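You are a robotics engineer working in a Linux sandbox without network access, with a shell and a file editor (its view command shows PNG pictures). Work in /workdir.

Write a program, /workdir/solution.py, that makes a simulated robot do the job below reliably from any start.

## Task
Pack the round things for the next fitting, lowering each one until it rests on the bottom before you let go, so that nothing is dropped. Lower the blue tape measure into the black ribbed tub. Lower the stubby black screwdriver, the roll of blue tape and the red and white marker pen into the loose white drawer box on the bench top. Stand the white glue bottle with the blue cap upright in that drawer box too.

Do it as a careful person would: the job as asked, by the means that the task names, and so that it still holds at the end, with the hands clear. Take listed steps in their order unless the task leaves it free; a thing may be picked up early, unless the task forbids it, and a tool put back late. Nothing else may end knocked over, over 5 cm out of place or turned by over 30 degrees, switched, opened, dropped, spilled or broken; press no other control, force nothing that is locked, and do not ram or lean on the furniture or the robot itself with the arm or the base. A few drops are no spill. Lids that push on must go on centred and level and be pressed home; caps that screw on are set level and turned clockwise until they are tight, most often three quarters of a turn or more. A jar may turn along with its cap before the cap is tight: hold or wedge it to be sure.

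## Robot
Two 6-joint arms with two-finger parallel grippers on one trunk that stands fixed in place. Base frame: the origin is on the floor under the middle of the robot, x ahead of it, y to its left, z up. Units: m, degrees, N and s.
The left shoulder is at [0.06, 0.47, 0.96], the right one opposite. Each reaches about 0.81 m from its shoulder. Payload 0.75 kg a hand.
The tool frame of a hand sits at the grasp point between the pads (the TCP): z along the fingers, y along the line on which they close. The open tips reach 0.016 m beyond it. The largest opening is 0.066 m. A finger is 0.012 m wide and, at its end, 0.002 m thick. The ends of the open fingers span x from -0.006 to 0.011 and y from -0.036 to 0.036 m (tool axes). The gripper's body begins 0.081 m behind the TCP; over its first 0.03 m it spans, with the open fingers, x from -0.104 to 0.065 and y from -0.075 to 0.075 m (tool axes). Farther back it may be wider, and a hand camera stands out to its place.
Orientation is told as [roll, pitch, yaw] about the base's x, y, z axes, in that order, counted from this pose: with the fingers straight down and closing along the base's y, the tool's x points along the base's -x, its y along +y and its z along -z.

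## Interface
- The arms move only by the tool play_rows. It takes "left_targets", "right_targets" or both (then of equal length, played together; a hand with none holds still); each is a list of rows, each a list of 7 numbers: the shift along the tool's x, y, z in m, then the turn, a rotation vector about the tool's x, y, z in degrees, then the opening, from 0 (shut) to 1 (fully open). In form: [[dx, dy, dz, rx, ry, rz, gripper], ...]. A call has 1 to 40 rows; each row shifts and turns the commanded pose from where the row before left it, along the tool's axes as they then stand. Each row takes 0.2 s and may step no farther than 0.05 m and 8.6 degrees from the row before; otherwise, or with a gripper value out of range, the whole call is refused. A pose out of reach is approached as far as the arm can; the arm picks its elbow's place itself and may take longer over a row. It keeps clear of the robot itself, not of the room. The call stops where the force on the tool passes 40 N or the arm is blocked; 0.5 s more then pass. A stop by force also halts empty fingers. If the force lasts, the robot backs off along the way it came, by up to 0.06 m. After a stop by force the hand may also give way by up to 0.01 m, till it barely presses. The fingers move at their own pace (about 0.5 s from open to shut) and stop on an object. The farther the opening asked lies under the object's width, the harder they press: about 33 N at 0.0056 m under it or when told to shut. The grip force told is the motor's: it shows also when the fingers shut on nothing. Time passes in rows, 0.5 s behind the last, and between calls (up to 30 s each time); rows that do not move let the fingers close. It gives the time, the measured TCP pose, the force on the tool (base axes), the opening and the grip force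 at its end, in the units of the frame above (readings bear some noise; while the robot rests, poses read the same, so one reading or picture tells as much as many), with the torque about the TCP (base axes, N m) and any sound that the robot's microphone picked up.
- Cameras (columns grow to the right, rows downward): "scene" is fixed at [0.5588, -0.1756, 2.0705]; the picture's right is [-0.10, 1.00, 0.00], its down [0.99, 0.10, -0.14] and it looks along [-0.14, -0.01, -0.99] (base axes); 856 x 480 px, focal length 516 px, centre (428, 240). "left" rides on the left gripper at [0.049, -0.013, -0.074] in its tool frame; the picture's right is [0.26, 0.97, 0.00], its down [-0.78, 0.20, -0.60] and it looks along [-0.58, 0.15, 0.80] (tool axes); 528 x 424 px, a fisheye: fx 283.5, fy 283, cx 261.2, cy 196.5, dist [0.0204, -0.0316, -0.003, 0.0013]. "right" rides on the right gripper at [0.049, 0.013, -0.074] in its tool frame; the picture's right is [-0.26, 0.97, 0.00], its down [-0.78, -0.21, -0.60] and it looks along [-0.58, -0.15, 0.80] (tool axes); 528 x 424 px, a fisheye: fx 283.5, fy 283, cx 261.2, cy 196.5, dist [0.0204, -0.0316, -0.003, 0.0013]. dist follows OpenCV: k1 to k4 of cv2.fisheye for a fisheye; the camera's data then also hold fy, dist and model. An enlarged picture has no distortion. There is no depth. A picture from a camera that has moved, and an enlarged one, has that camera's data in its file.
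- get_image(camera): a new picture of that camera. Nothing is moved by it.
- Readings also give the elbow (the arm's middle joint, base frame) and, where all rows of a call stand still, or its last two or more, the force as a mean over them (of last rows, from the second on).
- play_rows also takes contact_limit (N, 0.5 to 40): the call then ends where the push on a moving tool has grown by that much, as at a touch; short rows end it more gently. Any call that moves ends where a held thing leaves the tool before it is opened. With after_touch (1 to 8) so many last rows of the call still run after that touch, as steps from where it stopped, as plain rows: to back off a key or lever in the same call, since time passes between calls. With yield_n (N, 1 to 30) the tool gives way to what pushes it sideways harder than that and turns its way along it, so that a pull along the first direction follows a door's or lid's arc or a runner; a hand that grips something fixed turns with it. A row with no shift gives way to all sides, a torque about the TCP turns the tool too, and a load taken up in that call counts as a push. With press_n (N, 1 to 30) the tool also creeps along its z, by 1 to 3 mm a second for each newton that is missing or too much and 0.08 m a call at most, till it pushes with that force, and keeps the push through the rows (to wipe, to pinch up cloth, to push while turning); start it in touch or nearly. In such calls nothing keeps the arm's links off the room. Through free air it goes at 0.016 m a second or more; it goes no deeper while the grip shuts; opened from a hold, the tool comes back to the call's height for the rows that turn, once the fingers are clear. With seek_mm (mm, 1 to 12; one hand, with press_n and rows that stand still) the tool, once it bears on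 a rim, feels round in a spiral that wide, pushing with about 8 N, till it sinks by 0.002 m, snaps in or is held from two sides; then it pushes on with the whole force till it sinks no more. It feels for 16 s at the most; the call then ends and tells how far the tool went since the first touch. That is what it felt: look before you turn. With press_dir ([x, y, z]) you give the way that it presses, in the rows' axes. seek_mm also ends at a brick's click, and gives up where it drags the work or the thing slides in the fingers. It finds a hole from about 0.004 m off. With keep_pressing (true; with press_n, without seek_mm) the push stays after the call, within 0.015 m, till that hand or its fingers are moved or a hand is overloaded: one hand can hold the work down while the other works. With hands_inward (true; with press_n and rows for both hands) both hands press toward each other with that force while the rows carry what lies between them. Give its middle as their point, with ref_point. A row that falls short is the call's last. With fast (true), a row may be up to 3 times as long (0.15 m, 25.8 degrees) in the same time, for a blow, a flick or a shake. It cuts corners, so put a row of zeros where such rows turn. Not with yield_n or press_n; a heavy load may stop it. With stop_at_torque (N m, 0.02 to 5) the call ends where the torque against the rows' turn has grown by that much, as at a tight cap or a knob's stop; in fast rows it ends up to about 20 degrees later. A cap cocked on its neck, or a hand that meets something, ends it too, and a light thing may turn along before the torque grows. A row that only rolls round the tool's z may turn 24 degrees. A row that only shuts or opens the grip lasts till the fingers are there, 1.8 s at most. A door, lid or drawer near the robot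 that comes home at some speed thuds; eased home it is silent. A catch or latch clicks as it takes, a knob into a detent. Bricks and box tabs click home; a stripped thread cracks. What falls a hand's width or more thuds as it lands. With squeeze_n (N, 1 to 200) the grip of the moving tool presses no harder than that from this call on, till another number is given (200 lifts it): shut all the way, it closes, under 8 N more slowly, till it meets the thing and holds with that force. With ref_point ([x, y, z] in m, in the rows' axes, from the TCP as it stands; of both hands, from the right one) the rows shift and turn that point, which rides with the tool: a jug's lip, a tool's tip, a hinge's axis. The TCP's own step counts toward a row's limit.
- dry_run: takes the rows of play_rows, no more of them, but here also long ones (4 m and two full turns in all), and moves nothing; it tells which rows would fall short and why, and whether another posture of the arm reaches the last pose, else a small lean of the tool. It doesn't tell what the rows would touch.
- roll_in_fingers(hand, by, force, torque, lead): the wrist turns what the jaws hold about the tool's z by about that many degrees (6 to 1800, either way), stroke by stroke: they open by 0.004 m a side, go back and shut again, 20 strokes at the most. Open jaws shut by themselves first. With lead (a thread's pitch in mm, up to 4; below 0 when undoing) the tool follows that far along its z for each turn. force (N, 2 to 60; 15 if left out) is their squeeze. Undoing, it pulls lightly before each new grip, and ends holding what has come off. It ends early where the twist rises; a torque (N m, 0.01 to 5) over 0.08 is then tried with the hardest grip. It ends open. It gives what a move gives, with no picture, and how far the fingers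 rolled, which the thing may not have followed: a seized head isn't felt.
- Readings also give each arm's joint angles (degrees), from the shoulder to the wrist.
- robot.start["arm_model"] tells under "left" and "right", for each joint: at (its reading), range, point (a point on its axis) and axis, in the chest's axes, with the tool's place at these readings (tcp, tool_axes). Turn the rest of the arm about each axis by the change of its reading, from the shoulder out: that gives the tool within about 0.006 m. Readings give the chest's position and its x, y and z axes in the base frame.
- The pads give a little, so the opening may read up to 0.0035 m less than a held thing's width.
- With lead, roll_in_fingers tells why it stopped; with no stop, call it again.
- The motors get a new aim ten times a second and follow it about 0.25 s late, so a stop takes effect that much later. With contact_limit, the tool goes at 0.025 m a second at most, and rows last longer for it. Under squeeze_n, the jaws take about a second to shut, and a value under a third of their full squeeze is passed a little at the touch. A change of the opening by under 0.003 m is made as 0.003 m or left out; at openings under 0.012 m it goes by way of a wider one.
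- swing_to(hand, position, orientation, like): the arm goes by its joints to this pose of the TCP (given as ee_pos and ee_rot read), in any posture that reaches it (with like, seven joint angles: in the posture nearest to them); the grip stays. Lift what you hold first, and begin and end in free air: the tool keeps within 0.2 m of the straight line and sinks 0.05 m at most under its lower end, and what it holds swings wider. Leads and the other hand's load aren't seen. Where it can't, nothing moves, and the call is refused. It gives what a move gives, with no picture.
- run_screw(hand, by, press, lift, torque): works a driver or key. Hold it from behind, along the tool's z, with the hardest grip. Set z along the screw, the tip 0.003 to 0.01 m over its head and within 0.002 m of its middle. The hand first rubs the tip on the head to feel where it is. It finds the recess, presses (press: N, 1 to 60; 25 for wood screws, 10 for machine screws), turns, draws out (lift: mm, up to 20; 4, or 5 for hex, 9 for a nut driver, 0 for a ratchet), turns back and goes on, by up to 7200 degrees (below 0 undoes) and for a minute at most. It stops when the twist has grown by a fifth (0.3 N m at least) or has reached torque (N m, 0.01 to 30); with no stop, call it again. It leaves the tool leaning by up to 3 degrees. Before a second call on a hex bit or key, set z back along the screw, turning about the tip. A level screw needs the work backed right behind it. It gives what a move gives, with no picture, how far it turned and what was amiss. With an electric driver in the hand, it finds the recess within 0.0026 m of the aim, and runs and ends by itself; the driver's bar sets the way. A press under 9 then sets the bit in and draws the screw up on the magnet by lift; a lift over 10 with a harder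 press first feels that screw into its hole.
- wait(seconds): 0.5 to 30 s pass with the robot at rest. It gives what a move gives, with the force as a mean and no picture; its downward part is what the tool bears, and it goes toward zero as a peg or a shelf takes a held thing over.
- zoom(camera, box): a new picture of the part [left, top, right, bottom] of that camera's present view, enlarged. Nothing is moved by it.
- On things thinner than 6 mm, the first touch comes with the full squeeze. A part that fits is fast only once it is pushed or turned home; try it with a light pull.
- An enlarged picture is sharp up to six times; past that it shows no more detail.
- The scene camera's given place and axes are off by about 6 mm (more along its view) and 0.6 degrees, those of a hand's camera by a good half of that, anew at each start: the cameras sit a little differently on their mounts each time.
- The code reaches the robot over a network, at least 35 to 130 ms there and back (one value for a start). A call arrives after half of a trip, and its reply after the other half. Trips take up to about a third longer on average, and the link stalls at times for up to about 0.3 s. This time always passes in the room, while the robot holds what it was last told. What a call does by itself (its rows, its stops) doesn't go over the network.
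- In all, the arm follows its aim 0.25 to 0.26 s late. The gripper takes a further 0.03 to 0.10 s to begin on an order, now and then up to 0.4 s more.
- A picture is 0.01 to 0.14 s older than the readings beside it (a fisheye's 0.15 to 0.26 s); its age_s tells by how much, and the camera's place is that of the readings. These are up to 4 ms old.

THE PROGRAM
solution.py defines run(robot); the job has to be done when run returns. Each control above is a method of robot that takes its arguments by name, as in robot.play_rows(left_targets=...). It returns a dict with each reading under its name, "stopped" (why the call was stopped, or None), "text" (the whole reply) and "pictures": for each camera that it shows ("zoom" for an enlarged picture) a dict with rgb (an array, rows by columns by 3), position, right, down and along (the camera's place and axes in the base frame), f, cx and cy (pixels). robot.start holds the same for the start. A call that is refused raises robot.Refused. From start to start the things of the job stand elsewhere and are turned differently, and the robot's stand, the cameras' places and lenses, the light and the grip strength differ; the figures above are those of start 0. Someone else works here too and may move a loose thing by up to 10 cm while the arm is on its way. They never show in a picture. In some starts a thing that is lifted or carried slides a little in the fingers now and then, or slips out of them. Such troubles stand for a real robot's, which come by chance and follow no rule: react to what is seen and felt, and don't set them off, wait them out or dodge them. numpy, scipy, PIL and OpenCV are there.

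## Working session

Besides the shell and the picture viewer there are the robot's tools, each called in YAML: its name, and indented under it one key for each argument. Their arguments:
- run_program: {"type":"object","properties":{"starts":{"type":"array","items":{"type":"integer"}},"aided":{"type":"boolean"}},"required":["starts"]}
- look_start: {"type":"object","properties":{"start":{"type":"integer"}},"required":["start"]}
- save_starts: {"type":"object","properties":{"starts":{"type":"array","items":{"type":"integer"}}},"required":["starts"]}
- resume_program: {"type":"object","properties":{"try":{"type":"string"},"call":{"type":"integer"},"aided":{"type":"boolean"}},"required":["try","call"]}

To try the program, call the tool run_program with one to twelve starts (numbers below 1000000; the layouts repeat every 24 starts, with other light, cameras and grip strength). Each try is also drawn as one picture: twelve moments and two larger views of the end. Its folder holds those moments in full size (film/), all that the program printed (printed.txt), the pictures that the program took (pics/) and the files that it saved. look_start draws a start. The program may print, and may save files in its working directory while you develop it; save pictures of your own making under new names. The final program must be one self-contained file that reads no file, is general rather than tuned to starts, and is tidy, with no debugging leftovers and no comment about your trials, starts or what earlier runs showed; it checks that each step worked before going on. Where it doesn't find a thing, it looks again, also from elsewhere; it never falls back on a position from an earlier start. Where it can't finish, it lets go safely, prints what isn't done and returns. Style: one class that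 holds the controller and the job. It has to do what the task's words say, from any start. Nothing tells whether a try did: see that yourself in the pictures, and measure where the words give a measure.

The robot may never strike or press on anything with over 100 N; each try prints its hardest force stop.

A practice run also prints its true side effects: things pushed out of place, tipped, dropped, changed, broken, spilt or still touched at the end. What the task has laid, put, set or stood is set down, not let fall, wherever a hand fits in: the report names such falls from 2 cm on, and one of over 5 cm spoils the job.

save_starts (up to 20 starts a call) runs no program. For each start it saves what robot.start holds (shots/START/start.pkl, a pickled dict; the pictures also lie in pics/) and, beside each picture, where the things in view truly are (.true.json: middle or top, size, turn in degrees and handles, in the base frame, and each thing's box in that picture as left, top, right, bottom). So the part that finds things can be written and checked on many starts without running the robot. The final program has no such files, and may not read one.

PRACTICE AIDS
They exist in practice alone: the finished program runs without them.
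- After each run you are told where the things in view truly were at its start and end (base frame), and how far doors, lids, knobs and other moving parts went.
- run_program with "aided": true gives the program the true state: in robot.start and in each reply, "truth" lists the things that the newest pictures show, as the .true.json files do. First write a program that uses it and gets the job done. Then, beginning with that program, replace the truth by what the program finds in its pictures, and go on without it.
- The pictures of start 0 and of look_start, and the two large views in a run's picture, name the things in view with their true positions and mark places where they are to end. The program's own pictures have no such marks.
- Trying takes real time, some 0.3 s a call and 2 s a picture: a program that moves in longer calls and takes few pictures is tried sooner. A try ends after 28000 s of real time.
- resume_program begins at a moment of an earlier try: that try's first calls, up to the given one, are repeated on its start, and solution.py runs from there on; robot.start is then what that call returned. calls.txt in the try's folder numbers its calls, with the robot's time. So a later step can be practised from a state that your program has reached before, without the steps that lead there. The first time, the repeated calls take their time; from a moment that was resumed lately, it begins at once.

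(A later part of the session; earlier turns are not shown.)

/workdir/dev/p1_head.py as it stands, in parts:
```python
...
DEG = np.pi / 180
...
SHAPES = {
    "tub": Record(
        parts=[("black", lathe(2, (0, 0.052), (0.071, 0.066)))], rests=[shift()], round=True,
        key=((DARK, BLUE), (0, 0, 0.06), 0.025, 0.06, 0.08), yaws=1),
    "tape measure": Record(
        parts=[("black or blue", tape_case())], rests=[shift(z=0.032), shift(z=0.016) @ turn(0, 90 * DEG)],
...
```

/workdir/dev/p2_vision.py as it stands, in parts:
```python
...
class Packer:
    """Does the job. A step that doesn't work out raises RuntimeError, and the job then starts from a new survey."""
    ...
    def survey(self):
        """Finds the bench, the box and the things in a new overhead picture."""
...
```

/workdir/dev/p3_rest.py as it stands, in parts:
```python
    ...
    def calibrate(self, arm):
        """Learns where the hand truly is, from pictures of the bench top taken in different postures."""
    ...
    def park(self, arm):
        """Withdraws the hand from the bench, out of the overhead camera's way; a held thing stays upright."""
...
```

```bash
cd /workdir; cat dev/p3_rest.py
```

```text
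    def has_moved(self, name, view):
        """Whether the view shows bare ground where the thing is believed to be."""
        shape, thing = SHAPES[name], self.things[name]
        near = self.close_up(view, carry(thing.pose, outline_points(name)).mean(0), 0.14)
        canvas = render(near, shape, thing.pose)
        canvas[cv2.erode((canvas > 0).astype(np.uint8), np.ones((5, 5), np.uint8)) == 0] = 0
        counts, agreement = tally(near, shape, canvas)
        return counts[:, WOOD][agreement[:, WOOD] == -1].sum() > 0.12 * counts[:, WOOD:].sum() + 40

    def check_scene(self, arm, name):
        """Makes sure that all is still where it was surveyed; the named thing or container is seen from close by."""
        overhead = view_of(self.robot.get_image(camera="scene")["pictures"]["scene"])
        overhead.gain = self.scene.gain
        moved = [other for other in self.things if other in SHAPES and self.has_moved(other, overhead)]
        box = self.things["box"]
        self.find_box(overhead)
        corners = lattice([-1, 1], [-1, 1], [0]) * [*BOX_HALF, 0]
        before, now = carry(box.pose, corners), carry(self.things["box"].pose, corners)
        if np.linalg.norm(before[:, None] - now, axis=-1).min(1).max() > 0.008:
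            moved.append("box")
        self.things["box"] = box
        view = self.photograph_from(arm)
        self.refine_calibration(arm, view)
        if name in SHAPES and self.has_moved(name, view):
            moved.append(name)
        if moved:
            raise RuntimeError(f"the {moved[0]} is no longer where it was")

    # ---- calibrating

    def calibrate(self, arm):
        """Learns where the hand truly is, from pictures of the bench top taken in different postures."""
        side, views = SIDE[arm.hand], []
        for x, y, z, yaw, lean in LOOKOUTS:
            self.travel(arm, shift(x, side * y, z) @ pointing_down(side * yaw * DEG, lean * DEG), FULL_OPENING)
            views.append(self.photograph_from(arm))
        gain = np.median([view.gain for view in views], 0)
        for view in views:
            view.gain = gain
        arm.tip_pixels = self.find_tips(arm, views)
        for search in (55, 25, 6):
            for view in views:
                view.pose = self.camera_pose(arm, view.joints)
            arm.sightings = [sighting for view in views if (sighting := self.match_grain(view, search))]
            misfit = self.fit_arm(arm)
        if len(arm.sightings) < 3 or misfit > 0.0015:
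            raise RuntimeError(f"the {arm.hand} hand's pictures don't match the bench top")
        arm.gain = gain

    def refine_calibration(self, arm, view):
        sighting = self.match_grain(view, 6)
        if sighting:
            arm.sightings.append(sighting)
            self.fit_arm(arm)
            view.pose = self.camera_pose(arm, view.joints)

    @staticmethod
    def find_tips(arm, views):
        """Pixels of the two fingertips: the corners of what stays dark in all the views."""
        brightest = np.max([cv2.GaussianBlur(view.rgb, (0, 0), 0.8).max(2) for view in views], 0)
        camera, tips = Record(**{**vars(views[0]), "pose": arm.mount}), []
        for corner in TIP_CORNERS:
            expected, beyond = project(camera, np.array([corner, corner + [0.001, -0.03 * corner[1], 0.001]]))
            left, top = (expected - 40).astype(int)
            window = brightest[top:top + 100, left:left + 80]
            dark = (window < np.percentile(window, [5, 70]).mean()).astype(np.uint8)
            _, regions, sizes, _ = cv2.connectedComponentsWithStats(dark)
            finger = np.argwhere(regions == 1 + np.argmax(sizes[1:, cv2.CC_STAT_AREA]))[:, ::-1] + [left, top]
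            tips.append(finger[np.argsort(finger @ (beyond - expected))[-3:]].mean(0))
        return Record(camera=camera, pixels=np.array(tips))

    def match_grain(self, view, search):
        """Rays of a hand camera, and the points of the bench top at which their patches of wood grain are found."""
        eye, half = view.pose[:3, 3], 28 if search > 10 else 18
        reach = int(min(0.35, 1.6 * (eye[2] - BENCH)) * 1000)
        border = half + search
        middle = ((eye[:2] - MAP_CORNER) * 1000).astype(int)
        low, high = np.maximum(middle - reach, 0), np.minimum(middle + reach, self.bench_grain.shape)
        points = map_points(0.001)[low[0]:high[0], low[1]:high[1]]
        seen, wood = grain(sample(view, points))
        known = np.pad(self.bench_grain, border)[low[0]:, low[1]:]
        believed, found = [], []
        for i, j in itertools.product(*(range(half, size - half, half) for size in seen.shape)):
            patch = np.s_[i - half:i + half, j - half:j + half]
            if wood[patch].mean() > 0.6:
                scores = cv2.matchTemplate(known[i:i + 2 * border, j:j + 2 * border], seen[patch], cv2.TM_CCORR_NORMED)
                _, top, _, (column, row) = cv2.minMaxLoc(scores)
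                if top > 0.2 and 0 < min(row, column) and max(row, column) < 2 * search:
                    slopes = scores[row - 1:row + 2, column], scores[row, column - 1:column + 2]
                    fraction = [(a - c) / (2 * (a - 2 * b + c) - 1e-9) for a, b, c in slopes]
                    believed.append(points[i, j])
                    found.append(points[i, j, :2] + (np.array([row, column]) + fraction - search) / 1000)
        if len(found) < 20:
            return None
        believed, found = np.array(believed), np.array(found)
        agree = cv2.findHomography(believed[:, :2], found, cv2.RANSAC, 0.003 if search > 10 else 0.0012)[1].ravel() > 0
        if agree.sum() < max(20, 0.4 * len(agree)):
            return None
        return Record(joints=view.joints, rays=(believed[agree] - eye) @ view.pose[:3, :3], points=found[agree])

    def fit_arm(self, arm):
        """Fits the errors of joints, camera mount, shoulder and scale to all sightings; gives the typical misfit."""
        spread = np.array([0.02, 0.01, 0.01, 0.05, 0.05, 0.05] + [0.005] * 3 + [0.006] * 3 + [0.015, 0.015, 0.002, 0.007])

        def adopt(errors):
            arm.errors, e = errors, errors * spread
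            arm.offsets = e[:6]
            eye = arm.mount[:3, 3]
            arm.mount_error = pose_from(eye + e[6:9], Rotation.from_rotvec(e[9:12]).as_matrix()) @ shift(*-eye)
            arm.true = Record(shoulder=arm.read.shoulder + e[12:15], links=arm.read.links * (1 + e[15]))

        def misses():
            cameras = self.camera_pose(arm, np.reshape([sighting.joints for sighting in arm.sightings], (-1, 6)))
            for camera, sighting in zip(cameras, arm.sightings):
                rays = sighting.rays @ camera[:3, :3].T
                yield (camera[:2, 3] + rays[:, :2] * (BENCH - camera[2, 3]) / rays[:, 2:] - sighting.points).ravel()

        def residuals(errors):
            adopt(errors)
            arm.tip_pixels.camera.pose = arm.mount_error @ arm.mount
            tips = project(arm.tip_pixels.camera, TIP_CORNERS) - arm.tip_pixels.pixels
            bench = [2 * np.arcsinh(miss / 0.001) / np.sqrt(len(miss)) * 3 for miss in misses()]
            return np.concatenate([errors, np.arcsinh(tips.ravel() / 2) * 2, *bench])

        adopt(least_squares(residuals, arm.errors).x)
        return np.median([np.median(np.abs(miss)) for miss in misses()] or [np.inf])

    # ---- moving

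    def read_tool(self, hand):
        """The tool's pose as the motors read it."""
        rotation = Rotation.from_euler("xyz", self.reading[f"{hand}_ee_rot"], degrees=True).as_matrix()
        return pose_from(self.reading[f"{hand}_ee_pos"], rotation) @ pointing_down()

    def joints(self, arm):
        return inverse(arm.read, self.read_tool(arm.hand))

    def tool(self, arm):
        """The tool's true pose."""
        return forward(arm.true, self.joints(arm) + arm.offsets)

    def play(self, arm, commands, openings, **options):
        """Sends the hand through the commanded poses, one a row."""
        steps = np.linalg.inv(np.concatenate([[arm.command], commands[:-1]])) @ commands
        rows = np.column_stack([steps[:, :3, 3], Rotation.from_matrix(steps[:, :3, :3]).as_rotvec(degrees=True),
                                np.broadcast_to(openings, len(steps)) / FULL_OPENING])
        for first in range(0, len(rows), 40):
            try:
                self.reading = self.robot.play_rows(**{f"{arm.hand}_targets": rows[first:first + 40].tolist()}, **options)
            except self.robot.Refused as refusal:
                raise RuntimeError(f"a move was refused: {refusal}") from None
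            arm.command = commands[first:first + 40][-1]
            if self.reading["stopped"]:
                arm.command = self.read_tool(arm.hand)
                raise RuntimeError(self.reading["stopped"])

    def follow(self, arm, tools, pace, free=True):
        """Moves through true tool poses by at most pace a row, leading each joint by its lag in that direction."""
        path = inverse(arm.true, tools) - arm.offsets
        before = self.joints(arm)
        lead, commands = inverse(arm.read, arm.command) - before, [inverse(arm.read, arm.command)]
        for joints, step in zip(path, np.diff(path, axis=0, prepend=[before])):
            lag = np.where(step > 0, arm.lag[1], arm.lag[0])
            lead = lead + np.clip(lag - lead, -10 * np.abs(step), 10 * np.abs(step))
            commands.append(joints + lead)
        poses = forward(arm.read, commands)
        turns = Rotation.from_matrix((np.linalg.inv(poses[:-1]) @ poses[1:])[:, :3, :3]).magnitude()
        rows = np.maximum(np.linalg.norm(np.diff(poses[:, :3, 3], axis=0), axis=1) / pace, turns / (7 * DEG))
        progress = np.concatenate([[0], np.cumsum(rows + 1e-6)])
        ticks = np.linspace(0, progress[-1], int(progress[-1]) + 2)[1:].tolist() + [progress[-1]]
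        rows = np.stack([np.interp(ticks, progress, angles) for angles in np.transpose(commands)], 1)
        self.play(arm, forward(arm.read, rows), arm.opening)
        if free:
            now = self.joints(arm)
            travelled = now - np.vstack([before, path])[max(0, len(path) - 4)]
            for direction, moved in enumerate([travelled < -0.25 * DEG, travelled > 0.25 * DEG]):
                arm.lag[direction, moved] = np.clip(commands[-1] - now, -4 * DEG, 2 * DEG)[moved]
        self.check_hold(arm)

    def move(self, arm, goal, pace, tolerance=None):
        """Goes the direct way to a true tool pose; with a tolerance, corrects until the hand is that close to it."""
        for _ in range(6):
            path = sweep(arm.true, self.tool(arm), goal)
            self.follow(arm, path[1:], pace)
            miss = np.linalg.inv(path[-1]) @ self.tool(arm)
            askew = Rotation.from_matrix(miss[:3, :3]).magnitude()
            if tolerance is None or max(np.linalg.norm(miss[:3, 3]), 0.08 * askew) < tolerance:
                return
            pace = min(pace, SLOW)
        if np.linalg.norm(miss[:3, 3]) > 3 * tolerance:
            raise RuntimeError(f"the {arm.hand} hand doesn't get to its place")

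    def travel(self, arm, goal, opening=None):
        """Goes up, across and down to a pose, at the lowest height that clears everything."""
        start, obstacles, options = self.tool(arm), self.obstacles(), []
        body = self.body_points(arm, arm.held, max(opening or 0, self.reading[f"{arm.hand}_width"]))
        for height in np.arange(0.88, 1.19, 0.015):
            up, over = (shift(z=max(height - pose[2, 3], 0)) @ pose for pose in (start, goal))
            across = sweep(arm.true, up, over)
            joints = inverse(arm.true, across)
            overreach = np.maximum(JOINT_LOW - joints, joints - JOINT_HIGH).max()
            gap = clearance(obstacles, self.swept_points(arm, across, body)).min()
            options.append((max(0.03 - gap, 0) + max(overreach - 4 * DEG, 0) * 0.1, gap, up, over))
            if options[-1][0] == 0:
                break
        _, gap, up, over = min(options, key=lambda option: option[0])
        if gap < 0.008:
            raise RuntimeError(f"there is no clear way for the {arm.hand} hand")
        if up[2, 3] > start[2, 3] + 0.003:
            self.move(arm, up, MODERATE)
        arm.opening = opening or arm.opening
        self.move(arm, over, FAST)
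        if over[2, 3] > goal[2, 3] + 0.003:
            self.move(arm, goal, MODERATE)

    def park(self, arm):
        """Withdraws the hand from the bench, out of the overhead camera's way; a held thing stays upright."""
        azimuth = -SIDE[arm.hand] * 65 * DEG
        attitude = pointing_down()
        if arm.held:
            attitude = SHAPES[arm.held.name].rests[0] @ np.linalg.inv(arm.held.pose)
            attitude = turn(2, np.pi - heading(attitude)) @ pose_from([0, 0, 0], attitude[:3, :3])
        goal = shift(*arm.true.shoulder) @ turn(2, azimuth) @ shift(0.245, 0, 0.38) @ attitude @ shift(z=arm.true.links[2])
        if np.linalg.norm((goal - self.tool(arm))[:3, 3]) > 0.05:
            self.travel(arm, goal)

    def set_opening(self, arm, opening, rows=3, **options):
        openings = np.linspace(self.reading[f"{arm.hand}_width"], opening, rows + 1)[1:].clip(0, FULL_OPENING)
        arm.opening = opening
        self.play(arm, np.array([arm.command] * (rows + 2)), np.append(openings, [opening] * 2), **options)

    def check_hold(self, arm):
        if arm.held and self.reading[f"{arm.hand}_width"] < 0.5 * arm.held.width:
            name, arm.held = arm.held.name, None
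            raise RuntimeError(f"the {name} has slipped out of the fingers")

    # ---- planning

    def obstacles(self, without=None):
        """All that the hand and its load must keep clear of."""
        found = [solid(shift(), (PLATFORM_FRONT, 0.57), PLATFORM_TOP)]
        found += [solid(shift(*arm.true.shoulder), (0.085, 0.085), 1.0, 0.085) for arm in self.arms.values()]
        if self.bench_outline:
            edge = pose_from([*self.bench_outline.centre, 0], np.eye(3))
            edge[:2, :2] = self.bench_outline.axes
            found.append(solid(edge @ shift(y=2 + WALL_GAP), (3, 1), 3))
        if self.clutter:
            found.append(self.clutter)
        for name, thing in self.things.items():
            if name != without:
                found += self.solids_of(name, thing.pose)
        return found

    @staticmethod
    def solids_of(name, pose):
        if name == "box":
            runners = [solid(pose @ shift(side * (BOX_HALF[0] + 0.006)), (0.007, BOX_HALF[1]), BENCH + 0.08)
                       for side in (-1, 1)]
            return [solid(pose, BOX_HALF, BENCH + BOX_HEIGHT, wall=BOX_WALL), *runners]
        if name == "tub":
            return [solid(pose, (TUB_RADIUS, TUB_RADIUS), BENCH + top, TUB_RADIUS, wall)
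                    for top, wall in ((0.071, 0.01), (0.025, 0.018))]
        along = pose[:3, 0] if abs(pose[2, 0]) < 0.7 else pose[:3, 2]
        level = shift(*pose[:2, 3]) @ turn(2, np.arctan2(along[1], along[0]))
        points = carry(np.linalg.inv(level) @ pose, np.vstack([points for _, points in SHAPES[name].parts]))
        low, high = points.min(0), points.max(0)
        half = (high - low)[:2] / 2
        radius = half.min() if SHAPES[name].round and pose[2, 2] > 0.7 else 0.005
        return [solid(level @ shift(*(low + high)[:2] / 2), half, high[2], radius)]

    @staticmethod
    def body_points(arm, held, opening):
        """Points on the hand and on its load, in the tool frame."""
        load = [carry(held.pose, outline_points(held.name))] if held else []
        return np.vstack([HAND_POINTS, *finger_points(opening), *load])

    @staticmethod
    def swept_points(arm, tools, body):
        """For each tool pose, the points of the body and of the forearm."""
        joints = inverse(arm.true, tools)
        elbow = (shift(*arm.true.shoulder) @ turn(2, joints[..., 0]) @ turn(1, joints[..., 1])
                 @ shift(z=arm.true.links[0]) @ turn(1, joints[..., 2]))
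        forearm = lattice([-0.035, 0.035], [-0.035, 0.035], np.linspace(-0.03, 0.26, 8))
        return np.concatenate([carry(tools, body), carry(elbow, forearm)], -2)

    def cheapest(self, arm, tools, costs, approaches, body, obstacles):
        """Cost and index of the best of the tool poses, for comfort of the joints and room on the way there."""
        joints = inverse(arm.true, tools)
        room = np.minimum(joints - JOINT_LOW, JOINT_HIGH - joints)
        costs = costs + crowding(room, 0, np.array([5, 5, 20, 50, 15, 70]) * DEG).sum(1)
        order = np.argsort(costs)[:np.isfinite(costs).sum()]
        best = (np.inf, None)
        for first in range(0, len(order), 40):
            batch = order[first:first + 40]
            if costs[batch[0]] >= best[0]:
                break
            total = costs[batch]
            gap = np.full(len(batch), np.inf)
            for approach in approaches:
                alive = np.flatnonzero(np.isfinite(total) & (gap >= LEAST_GAP))
                if len(alive):
                    poses = lean_into_reach(arm.true, approach(tools[batch[alive]]))
                    gap[alive] = np.minimum(gap[alive], clearance(obstacles, self.swept_points(arm, poses, body)))
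                    joints = inverse(arm.true, poses)
                    total[alive[((joints < JOINT_LOW) | (joints > JOINT_HIGH)).any(1)]] = np.inf
            total = total + 2 * crowding(gap, LEAST_GAP, 0.025)
            best = min(best, (total.min(), batch[total.argmin()]), key=lambda option: option[0])
        return best

    @staticmethod
    def grips(name, way):
        """The ways to hold a thing: the tool's pose in the thing's frame, the width gripped and a cost."""
        if (name, way) not in GRIPS:
            return
        x, y, tips, pad, width, yaws, leans = GRIPS[name, way]
        for yaw, (lean, cost) in itertools.product(yaws, leans.items()):
            attitude = pointing_down(yaw * DEG, lean * DEG)
            ahead = carry(attitude, np.array([[FINGER_X, 0, pad]]))[0]
            lowest = carry(attitude, finger_points(width)[0])[:, 2].min()
            tool = shift(x - ahead[0], y - ahead[1], tips - lowest) @ attitude
            yield Record(tool=np.linalg.inv(SHAPES[name].rests[0]) @ tool, width=width, cost=cost)

    def best_pick(self, arm, name, grip):
        """The best tool pose and opening for taking the thing with that grip, using the thing's symmetry."""
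        thing, spins = self.things[name], np.zeros(1)
        if SHAPES[name].round and thing.way == 0:
            poses, costs = thing.pose @ turn(2, np.arange(36) * 10 * DEG), np.zeros(36)
        else:
            spins = np.array([0, -10, 10, -20, 20]) if name in ("marker", "screwdriver") else spins
            poses, costs = thing.pose @ turn(0, spins * DEG), (spins / 12) ** 2
        approaches = [lambda tools, d=d: tools @ shift(z=-d) for d in (0, HOVER / 2, HOVER)]
        approaches += [lambda tools, d=d: shift(z=d) @ tools for d in (0.05, 0.1)]
        options = []
        for play, extra in ((0.022, 0), (0.012, 0.7)):
            opening = min(grip.width + play, FULL_OPENING)
            lowest = carry(poses @ grip.tool, np.vstack(finger_points(opening)))[..., 2].min(1)
            tools = shift(z=np.maximum(thing.support + 0.002 - lowest, 0)) @ poses @ grip.tool
            cost, index = self.cheapest(arm, tools, costs + extra, approaches, self.body_points(arm, None, opening),
                                        self.obstacles(without=name))
            if index is not None:
                held = Record(name=name, pose=np.linalg.inv(tools[index]) @ poses[index], width=grip.width)
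                options.append(Record(cost=cost, tool=tools[index], opening=opening, held=held))
        return min(options, key=lambda option: option.cost, default=None)

    def resting_places(self, arm, name, destination, reserved=()):
        """Poses in which the thing could be left in the tub, in the box or on the bench, and their costs."""
        if destination == "tub":
            places = carry(self.things["tub"].pose, np.array([[0, 0, TUB_FLOOR]]))
        elif destination == "box":
            places = carry(self.things["box"].pose,
                           lattice(np.arange(-0.21, 0.215, 0.0125), np.arange(-0.125, 0.13, 0.0125), [BOX_FLOOR]))
        else:
            places = lattice(np.arange(0.24, 0.56, 0.015), np.arange(-0.45, 0.5, 0.015), [BENCH])
            places = places[(self.bench_margin(places) > 0.04) & (self.depth_in_box(places) < 0)]
        places = places[np.linalg.norm((places - arm.true.shoulder)[:, :2], axis=1) < 0.76]
        obstacles = self.obstacles(without=name) + list(reserved)
        places = places[clearance(obstacles, places[:, None]) > 0.015]
        poses = (shift(*places.T)[:, None] @ turn(2, np.arange(24) * 15 * DEG) @ SHAPES[name].rests[0]).reshape(-1, 4, 4)
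        if destination == "tub" or len(poses) == 0:
            return poses, np.zeros(len(poses))
        points = outline_points(name)
        outline = points[cv2.convexHull(points[:, :2].astype(np.float32), returnPoints=False).ravel()]
        outline = np.vstack([outline, outline / 2]) * [1, 1, 0]
        ample = 0.04 if destination == "box" else 0.09
        costs = 2 * crowding(clearance(obstacles, carry(poses, outline)), 0.014, ample)
        return poses[np.isfinite(costs)], costs[np.isfinite(costs)]

    def best_place(self, arm, held, poses, costs):
        """The best of the resting places for a thing that is held in that way, and the tool pose there."""
        tools = poses @ np.linalg.inv(held.pose)
        approaches = [lambda tools, d=d: shift(z=d) @ tools for d in (0, 0.03, 0.06, 0.09, 0.125)]
        cost, index = self.cheapest(arm, tools, costs, approaches, self.body_points(arm, held, self.let_go_opening(held)),
                                    self.obstacles(without=held.name))
        return None if index is None else Record(cost=cost, tool=tools[index], pose=poses[index])

    @staticmethod
    def let_go_opening(held):
        return min(held.width + 0.016, FULL_OPENING)

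    def plan_move(self, arm, name, poses, costs):
        """The cheapest pair of a pick and a place for one arm, or None."""
        best = None
        for grip in sorted(self.grips(name, self.things[name].way), key=lambda grip: grip.cost):
            limit = best.cost if best else np.inf
            pick = grip.cost < limit and self.best_pick(arm, name, grip)
            if pick and grip.cost + pick.cost < limit:
                place = self.best_place(arm, pick.held, poses, costs)
                if place and grip.cost + pick.cost + place.cost < limit:
                    best = Record(cost=grip.cost + pick.cost + place.cost, arm=arm, pick=pick, place=place)
        return best

    def plan_direct(self, name, reserved=()):
        plans = [self.plan_move(arm, name, *self.resting_places(arm, name, JOB[name], reserved))
                 for arm in self.arms.values()]
        return min(filter(None, plans), key=lambda plan: plan.cost, default=None)

    def plan(self, name):
        """A move that packs the thing, or else one that lays it where the other arm can take it and pack it."""
        reserved = []
        if name == "screwdriver" and "tape roll" in self.things and not self.is_packed("tape roll"):
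            roll = self.plan_direct("tape roll")
            if roll:
                reserved = [solid(roll.place.pose, (0.065, 0.065), BENCH + 0.04, 0.065)]
        best = self.plan_direct(name, reserved)
        if best:
            best.destination = JOB[name]
        if best is None or best.cost > RELAY_COST:
            thing = self.things[name]
            giver, taker = sorted(self.arms.values(), key=lambda arm: -SIDE[arm.hand] * thing.pose[1, 3])
            poses, costs = self.resting_places(giver, name, "bench")
            outward = (poses[:, :3, 3] - taker.true.shoulder)[:, :2]
            costs = costs + 2 * crowding(0.68 - np.linalg.norm(outward, axis=1), 0, 0.18)
            if not SHAPES[name].round:
                costs += np.sin(heading(poses) - np.arctan2(outward[:, 1], outward[:, 0])) ** 2
            first = self.plan_move(giver, name, poses, costs)
            if first:
                self.things[name] = Record(pose=first.place.pose, way=0, support=BENCH)
                second = self.plan_move(taker, name, *self.resting_places(taker, name, JOB[name], reserved))
                self.things[name] = thing
                if second and (best is None or second.cost + 1 < best.cost):
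                    best, first.destination = first, "bench"
        if best is None:
            raise RuntimeError(f"the {name} can't be reached or has no room")
        return best

    # ---- handling

    def pick_up(self, arm, pick):
        name = pick.held.name
        self.travel(arm, pick.tool @ shift(z=-HOVER), pick.opening)
        self.check_scene(arm, name)
        self.move(arm, pick.tool @ shift(z=-HOVER), MODERATE, 0.004)
        self.move(arm, pick.tool @ shift(z=-0.02), SLOW, 0.003)
        self.move(arm, pick.tool, CREEP, 0.0015)
        try:
            if self.has_moved(name, self.photograph_from(arm)):
                raise RuntimeError(f"the {name} is no longer where it was")
            self.set_opening(arm, 0, rows=5, squeeze_n=SHAPES[name].squeeze)
            if abs(self.reading[f"{arm.hand}_width"] - pick.held.width) > 0.007:
                raise RuntimeError(f"the fingers haven't closed on the {name} as they should")
        except RuntimeError:
            self.set_opening(arm, pick.opening)
            self.move(arm, pick.tool @ shift(z=-HOVER), SLOW)
            raise
        thing_pose = pick.tool @ pick.held.pose
        arm.held = Record(name=name, pose=np.linalg.inv(self.tool(arm)) @ thing_pose, width=pick.held.width)
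        arm.held.pose[1, 3] = pick.held.pose[1, 3]
        arm.held.planned = pick.held.pose
        del self.things[name]
        self.move(arm, shift(z=0.03) @ pick.tool, SLOW)

    def put_down(self, arm, pose, destination):
        """Takes the held thing over its resting place, lowers it until it rests, lets go and draws back."""
        held = arm.held
        goal = pose @ np.linalg.inv(held.planned)
        goal[:3, 3] += pose[:3, 3] - (goal @ held.pose)[:3, 3]
        above = {"tub": 0.1, "box": 0.125, "bench": 0.05}[destination]
        self.travel(arm, shift(z=above) @ goal)
        self.check_scene(arm, destination)
        self.move(arm, shift(z=above) @ goal, MODERATE, 0.004)
        self.move(arm, shift(z=above / 2 + 0.01) @ goal, SLOW, 0.003)
        self.move(arm, shift(z=0.02) @ goal, SLOW, 0.002)
        self.lower_until_resting(arm, goal)
        arm.held = None
        self.set_opening(arm, self.let_go_opening(held), rows=4)
        self.move(arm, shift(z=0.04) @ goal, CREEP)
        self.move(arm, shift(z=above) @ goal, MODERATE)

    def lower_until_resting(self, arm, goal):
        """Steps down until the hand no longer follows, then takes the pressure off."""
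        height = self.tool(arm)[2, 3]
        aim, lead = height, inverse(arm.read, arm.command) - self.joints(arm)
        while True:
            aim -= 0.005 if aim > goal[2, 3] + 0.008 else 0.0025
            joints = inverse(arm.true, lean_into_reach(arm.true, (shift(z=aim - goal[2, 3]) @ goal)[None]))[0]
            self.play(arm, forward(arm.read, [joints - arm.offsets + lead] * 2), arm.opening)
            self.check_hold(arm)
            previous, height = height, self.tool(arm)[2, 3]
            early = height > goal[2, 3] + 0.003
            if previous - height < 0.001 and height - aim > (0.009 if early else 0.004):
                break
            if height < goal[2, 3] - 0.012:
                raise RuntimeError(f"the {arm.held.name} doesn't come to rest")
        self.play(arm, np.array([shift(z=height - aim) @ arm.command] * 2), arm.opening)

    # ---- the job

    def is_packed(self, name):
        thing = self.things.get(name)
        if thing is None:
            return False
        if JOB[name] == "tub":
            return "tub" in self.things and np.linalg.norm((thing.pose - self.things["tub"].pose)[:2, 3]) < 0.035
        return thing.support > BENCH and (name != "glue bottle" or thing.way == 0)

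    def step(self):
        for arm in self.arms.values():
            self.park(arm)
        self.survey()
        for arm in self.arms.values():
            if arm.gain is None:
                self.calibrate(arm)
                self.park(arm)
                return False
        for name in JOB:
            if name in self.done:
                continue
            if name not in self.things:
                raise RuntimeError(f"the {name} can't be seen")
            plan = self.plan(name)
            self.pick_up(plan.arm, plan.pick)
            self.put_down(plan.arm, plan.place.pose, plan.destination)
            if plan.destination != "bench":
                self.done.add(name)
            return False
        return True

    def run(self):
        self.done = set()
        for _ in range(14):
            try:
                if self.step():
                    return
            except RuntimeError as trouble:
                print(trouble)
                if any(arm.held for arm in self.arms.values()):
                    return


def run(robot):
    Packer(robot).run()
```

```bash
cd /workdir; cat dev/tv.py dev/common.py; cat solution.py; ls shots/0 shots/0/pics; cat shots/0/pics/*scene.true.json | head -c 2500; ls runs/004_start0 | head -20
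```

```text
import sys,pickle,json,time
src=open('p1_head.py').read()+open('p2_vision.py').read()+open('p3_rest.py').read()
exec(src)
NM={'tape measure':'tape measure','tub':'ribbed tub','screwdriver':'stubby screwdriver','box':'drawer box','tape roll':'masking tape','marker':'marker pen','glue bottle':'glue bottle'}
PAL=np.array([[255,0,255],[200,150,90],[255,255,255],[0,0,0],[0,0,255],[255,0,0]],np.uint8)
ims=[]
for i in map(int,sys.argv[1:]):
    st=pickle.load(open(f'/workdir/shots/{i}/start.pkl','rb'))
    T={t['name']:t for c in('left','right','scene') for t in json.load(open(f'/workdir/shots/{i}/pics/000_{c}.true.json'))['things']}
    P=Packer(Record(start=st))
    def ph():
        v=view_of(st['pictures']['scene']); v.gain=balance(sample(v,map_points(0.005)[20:120])); return v
    P.photograph_scene=ph; t=time.time(); P.survey(); t=time.time()-t
    s=f'{i:2d} {t:.1f}s '
    e0=P.things['box'].pose[:2,3]-T['drawer box']['centre'][:2]
    for n in NM:
        if n not in P.things: s+=f'| {n[:6]} ---- '; continue
        th=P.things[n]; e=(th.pose[:2,3]-T[NM[n]]['centre'][:2]-(e0 if n!='box' else 0))*1e3
        dy=(heading(th.pose)/DEG-T[NM[n]]['yaw']+90)%180-90
        s+=f"| {e[0]:3.0f},{e[1]:3.0f}"+(f",{dy:3.0f}" if n in('box','marker','screwdriver','tape measure') else '')+f" q{th.quality:.2f}{'L' if getattr(th,'way',0) else ''} "
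    print(s)
    L=PAL[label(sample(P.scene,map_points(0.002)))]; L[(P.clutter.map<=0)]//=2; L[abs(P.bench_margin(map_points(0.002)))<0.0015]=(0,255,0)
    ims.append(L[:330])
ims+=[ims[0]*0]*(len(ims)%2)
cv2.imwrite('/workdir/viz/l.png',np.vstack([np.hstack(ims[k:k+2]) for k in range(0,min(8,len(ims)),2)])[...,::-1])
import numpy as np, pickle, os, sys, time, cv2
from scipy.spatial.transform import Rotation as Rot
R0=np.diag([-1.,1,-1])
SH={'left':np.array([0.06,0.47,0.96]),'right':np.array([0.06,-0.47,0.96])}
def pose(r,h):
    return np.array(r[h+'_ee_pos']), Rot.from_euler('xyz',r[h+'_ee_rot'],degrees=True).as_matrix()@R0
def ori(roll,pitch,yaw): return Rot.from_euler('xyz',[roll,pitch,yaw],degrees=True).as_matrix()@R0
def project(pic,P):
    d=np.asarray(P,float)-pic['position']
    x,y,z=d@pic['right'],d@pic['down'],d@pic['along']
    if pic.get('model')=='fisheye':
        r=np.hypot(x,y)+1e-12; th=np.arctan2(r,z); k=pic['dist']; t2=th*th
        s=th*(1+t2*(k[0]+t2*(k[1]+t2*(k[2]+t2*k[3]))))/r
        return np.stack([pic['cx']+pic['f']*x*s,pic['cy']+pic['fy']*y*s],-1)
    return np.stack([pic['cx']+pic['f']*x/z,pic['cy']+pic['f']*y/z],-1)
class Mover:
    def __init__(s,robot):
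        s.robot=robot; s.r=robot.start; s.cmd={h:pose(s.r,h) for h in SH}
    def go(s,h,p,R,g=1,still=2,**kw):
        p0,Ra=s.cmd[h]; p=np.array(p,float)
        a,b=p0-SH[h],p-SH[h]
        c0=np.array([np.hypot(*a[:2]),np.arctan2(a[1],a[0]),a[2]]); c1=np.array([np.hypot(*b[:2]),np.arctan2(b[1],b[0]),b[2]])
        e0=Rot.from_matrix(Ra@R0).as_euler('xyz');e1=Rot.from_matrix(R@R0).as_euler('xyz')
        L=np.linalg.norm((c1-c0)*[1,max(c0[0],c1[0]),1])
        n=int(max(1,np.ceil(L/0.035),np.ceil(np.degrees(np.abs(e1-e0).sum())/8)))
        out=[];pp,Rp=p0,Ra
        for i in range(1,n+1):
            c=c0+(c1-c0)*i/n; q=SH[h]+[c[0]*np.cos(c[1]),c[0]*np.sin(c[1]),c[2]]
            Rq=Rot.from_euler('xyz',e0+(e1-e0)*i/n).as_matrix()@R0
            out.append([float(v) for v in [*(Rp.T@(q-pp)),*np.degrees(Rot.from_matrix(Rp.T@Rq).as_rotvec()),g]]); pp,Rp=q,Rq
        out+=[[0,0,0,0,0,0,g]]*still
        for i in range(0,len(out),40):
            s.r=s.robot.play_rows(**{h+'_targets':out[i:i+40]},**kw)
            if s.r['stopped']: print('STOP',s.r['stopped'])
        s.cmd[h]=(p,R); return s.r
import sys; sys.path.insert(0,'/workdir/dev')
from common import *
def run(robot):
    m=Mover(robot); h='right'
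    def show(tag,r):
        print(tag,r['clock'],r[h+'_ee_pos'],r[h+'_ee_rot'],r.get(h+'_mean force',r[h+'_wrist_force']),[r[h+'_joint angles'][i] for i in (1,3,5)],r['stopped'])
    def extra(r): print('   TEXT',[l for l in r['text'].split('\n') if not l.startswith(('left_','right_','chest','clock'))])
    m.go('left',[0.17,0.23,1.12],ori(0,0,-100))
    show('a',m.go(h,[0.38,-0.55,1.0],ori(0,0,0),0.3))
    show('a',m.go(h,[0.38,-0.55,0.87],ori(0,0,0),0.3))
    for lim in (3,6):
        r=robot.play_rows(right_targets=[[0,0,0.004,0,0,0,0.3]]*15,contact_limit=lim); show('touch',r); extra(r)
        show('wait',robot.wait(seconds=0.5))
        r=robot.play_rows(right_targets=[[0,0,-0.025,0,0,0,0.3]]*2+[[0,0,0,0,0,0,0.3]]*2); show('up50',r)
        r=robot.swing_to(hand=h,position=[0.38,-0.55,0.95],orientation=[0,0,0],like=r[h+'_joint angles']); show('swing',r); extra(r)
        m.cmd[h]=(np.array([0.38,-0.55,0.95]),ori(0,0,0))
        show('a',m.go(h,[0.38,-0.55,0.87],ori(0,0,0),0.3))
    for z in np.arange(0.85,0.815,-0.004): show(f'step {z:.3f}',m.go(h,[0.38,-0.55,z],ori(0,0,0),0.3))
    for z in np.arange(0.824,0.855,0.005): show(f'step {z:.3f}',m.go(h,[0.38,-0.55,z],ori(0,0,0),0.3))
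    m.go(h,[0.38,-0.55,1.0],ori(0,0,0),0.3)
    d=np.array([np.cos(0.65),np.sin(0.65),0])
    for rr in (0.5,0.53,0.55,0.56,0.57,0.575):
        show(f'r {rr}',m.go(h,SH[h]+d*rr+[0,0,-0.015],ori(0,0,37),0.3))
    for rr in (0.56,0.5):
        show(f'r {rr}',m.go(h,SH[h]+d*rr+[0,0,-0.015],ori(0,0,37),0.3))
    for z in (0.02,-0.03,-0.06,-0.08,-0.05,0.0):
        show(f'lean z {0.96+z}',m.go(h,SH[h]+d*0.675+[0,0,z],ori(0,-30,37),0.3))
    r=robot.dry_run(right_targets=[[-0.1,0,0,0,0,0,0.3]]); print(r['text'],r.keys())
shots/0:
pics
start.pkl

shots/0/pics:
000_left.json
000_left.png
000_left.true.json
000_right.json
000_right.png
000_right.true.json
000_scene.json
000_scene.png
000_scene.true.json
{"time_s": 0.0, "things": [{"name": "tape measure", "centre": [0.579, -0.294, 0.853], "size": [0.072, 0.032, 0.067], "yaw": 94.0, "tilt": 1, "foot_top_z": [0.82, 0.887], "box": [365, 308, 397, 325]}, {"name": "ribbed tub", "centre": [0.382, -0.168, 0.855], "size": [0.134, 0.131, 0.071], "yaw": -4.0, "tilt": 0, "foot_top_z": [0.82, 0.891], "box": [413, 207, 471, 265]}, {"name": "stubby screwdriver", "centre": [0.455, -0.418, 0.836], "size": [0.095, 0.036, 0.033], "yaw": 84.0, "tilt": 0, "foot_top_z": [0.82, 0.853], "handles": [[0.452, -0.444, 0.836]], "box": [315, 249, 354, 266]}, {"name": "drawer box", "centre": [0.65, 0.05, 0.87], "size": [0.523, 0.345, 0.1], "yaw": -90.0, "tilt": 0, "foot_top_z": [0.82, 0.92], "box": [406, 275, 650, 458]}, {"name": "masking tape", "centre": [0.359, 0.338, 0.832], "size": [0.112, 0.112, 0.025], "yaw": -177.0, "tilt": 0, "foot_top_z": [0.82, 0.845], "box": [626, 225, 678, 272]}, {"name": "marker pen", "centre": [0.352, 0.017, 0.829], "size": [0.135, 0.02, 0.018], "yaw": -23.0, "tilt": 0, "foot_top_z": [0.82, 0.838], "box": [503, 208, 534, 260]},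 {"name": "glue bottle", "centre": [0.523, 0.384, 0.902], "size": [0.056, 0.056, 0.164], "yaw": -99.0, "tilt": 0, "foot_top_z": [0.82, 0.984], "box": [655, 307, 702, 333]}, {"name": "glue bottle cap", "centre": [0.523, 0.384, 0.976], "size": [0.019, 0.019, 0.028], "yaw": -99.0, "tilt": 0, "foot_top_z": [0.962, 0.99], "box": [692, 315, 708, 324]}]}calls.txt
film
film.png
log.pkl
pics
printed.txt
reg.pkl
solution.py
```

View /workdir/start0/pics/000_scene.png

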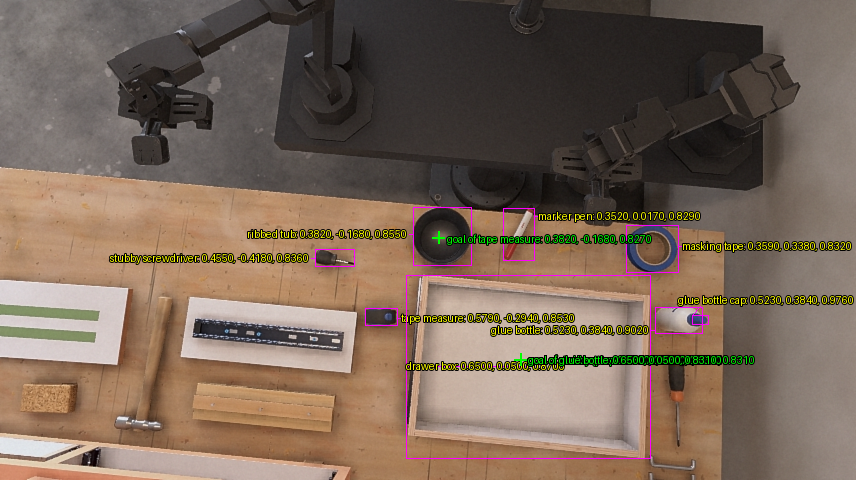

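```bash
cd /workdir/dev; cat > rec.py <<'EOF'
import pickle, time, traceback
class Rec:
    """dev only: proxy that logs calls and replies"""
    def __init__(s, robot):
        s._r=robot; s.start=robot.start; s.Refused=robot.Refused; s.log=[('start',{},robot.start)]
    def __getattr__(s,n):
        f=getattr(s._r,n)
        def g(**kw):
            r=f(**kw); s.log.append((n,kw,r)); return r
        return g
    def save(s):
        import cv2
        out=[]
        for n,kw,r in s.log:
            r=dict(r)
            if r.get('pictures'):
                r['pictures']={c:{**p,'rgb':cv2.imencode('.png',p['rgb'])[1]} for c,p in r['pictures'].items()}
            out.append((n,kw,r))
        pickle.dump(out,open('log.pkl','wb'))
def load(path):
    import cv2
    out=pickle.load(open(path,'rb'))
    for n,kw,r in out:
        for p in (r.get('pictures') or {}).values():
            p['rgb']=cv2.imdecode(p['rgb'],1)
    return out
EOF
cat > tail_collect.py <<'EOF'


def run(robot):
    import sys, traceback, time
    sys.path.insert(0,'/workdir/dev')
    from rec import Rec
    R=Rec(robot); P=Packer(R)
    try:
        for arm in P.arms.values(): P.park(arm)
        t=time.process_time(); P.survey(); print('survey',round(time.process_time()-t,1),[n for n in ['box',*SHAPES] if n not in P.things])
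        for arm in P.arms.values():
            t=time.process_time()
            try:
                P.calibrate(arm)
                print(arm.hand,len(arm.sightings),round(time.process_time()-t,1),np.round(arm.offsets/DEG,1))
            except RuntimeError as e: print(e)
            P.park(arm)
    except Exception: traceback.print_exc(file=sys.stdout)
    R.save()
EOF
cat p1_head.py p2_vision.py p3_rest.py tail_collect.py > ../solution.py
```

```text
(no output)
```

run_program:
  starts: [0,1]
  aided: true

```text
start 0: the program ran to its end; ended at 53 s after 28 calls; force stops 0; side effects: none; picture: runs/006_start0/film.png
truly, at the start (base frame, m): tape measure middle [0.579, -0.294, 0.853], turned 94.0 degrees; ribbed tub middle [0.382, -0.168, 0.855], turned -4.0 degrees; stubby screwdriver middle [0.455, -0.418, 0.836], turned 84.0 degrees; drawer box middle [0.65, 0.05, 0.87], turned -90.0 degrees; masking tape middle [0.359, 0.338, 0.832], turned -177.0 degrees; marker pen middle [0.352, 0.017, 0.829], turned -23.0 degrees; glue bottle middle [0.523, 0.384, 0.902], turned -99.0 degrees; glue bottle cap middle [0.523, 0.384, 0.976], turned -99.0 degrees
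truly, at the end (base frame, m): tape measure middle [0.579, -0.294, 0.853], turned 94.0 degrees; ribbed tub middle [0.382, -0.168, 0.855], turned -4.0 degrees; stubby screwdriver middle [0.455, -0.418, 0.836], turned 84.0 degrees; drawer box middle [0.65, 0.05, 0.87], turned -90.0 degrees; masking tape middle [0.359, 0.338, 0.832], turned -177.0 degrees; marker pen middle [0.352, 0.017, 0.829], turned -23.0 degrees; glue bottle middle [0.523, 0.384, 0.902], turned -99.0 degrees; glue bottle cap middle [0.523, 0.384, 0.976], turned -99.0 degrees
truly, parts that move: left release lever of the drawer box slides from 0 (shut) to 4 (open) mm: -0 at the start, -0 to -0 on the way, -0 at the end; first runner screw slides from 0 (shut) to 12 (open) mm: 0 at the start, 0 to 0 on the way, 0 at the end; second runner screw slides from 0 (shut) to 12 (open) mm: 0 at the start, 0 to 0 on the way, 0 at the end; right release lever of the drawer box slides from 0 (shut) to 4 (open) mm: -0 at the start, -0 to -0 on the way, -0 at the end
survey 1.8 []
left 5 2.0 [0.5 0.1 0.1 0.2 0.2 0.5]
right 5 2.2 [ 0.2 -0.2  0.4  1.4 -1.9 -3.2]

start 1: the program ran to its end; ended at 52 s after 28 calls; force stops 0; side effects: none; picture: runs/006_start1/film.png
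truly, at the start (base frame, m): tape measure middle [0.421, -0.33, 0.853], turned -83.0 degrees; ribbed tub middle [0.33, -0.143, 0.855], turned 0.0 degrees; stubby screwdriver middle [0.288, -0.34, 0.836], turned 156.0 degrees; drawer box middle [0.643, 0.033, 0.87], turned 85.0 degrees; masking tape middle [0.332, 0.332, 0.832], turned -27.0 degrees; marker pen middle [0.354, 0.061, 0.829], turned 35.0 degrees; glue bottle middle [0.404, 0.479, 0.902], turned -146.0 degrees; glue bottle cap middle [0.404, 0.479, 0.976], turned -146.0 degrees
truly, at the end (base frame, m): tape measure middle [0.421, -0.33, 0.853], turned -83.0 degrees; ribbed tub middle [0.33, -0.143, 0.855], turned 0.0 degrees; stubby screwdriver middle [0.288, -0.34, 0.836], turned 156.0 degrees; drawer box middle [0.643, 0.033, 0.87], turned 85.0 degrees; masking tape middle [0.332, 0.332, 0.832], turned -27.0 degrees; marker pen middle [0.354, 0.061, 0.829], turned 35.0 degrees; glue bottle middle [0.404, 0.479, 0.902], turned -146.0 degrees; glue bottle cap middle [0.404, 0.479, 0.976], turned -146.0 degrees
truly, parts that move: right release lever of the drawer box slides from 0 (shut) to 4 (open) mm: -0 at the start, -0 to -0 on the way, -0 at the end; first runner screw slides from 0 (shut) to 12 (open) mm: 0 at the start, 0 to 0 on the way, 0 at the end; second runner screw slides from 0 (shut) to 12 (open) mm: 0 at the start, 0 to 0 on the way, 0 at the end; left release lever of the drawer box slides from 0 (shut) to 4 (open) mm: -0 at the start, -0 to -0 on the way, -0 at the end
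survey 2.0 []
left 5 2.1 [-1.   0.3 -0.   3.  -0.4  0.8]
right 5 2.3 [-0.8 -0.3  0.2  2.1  1.8 -0.5]
```

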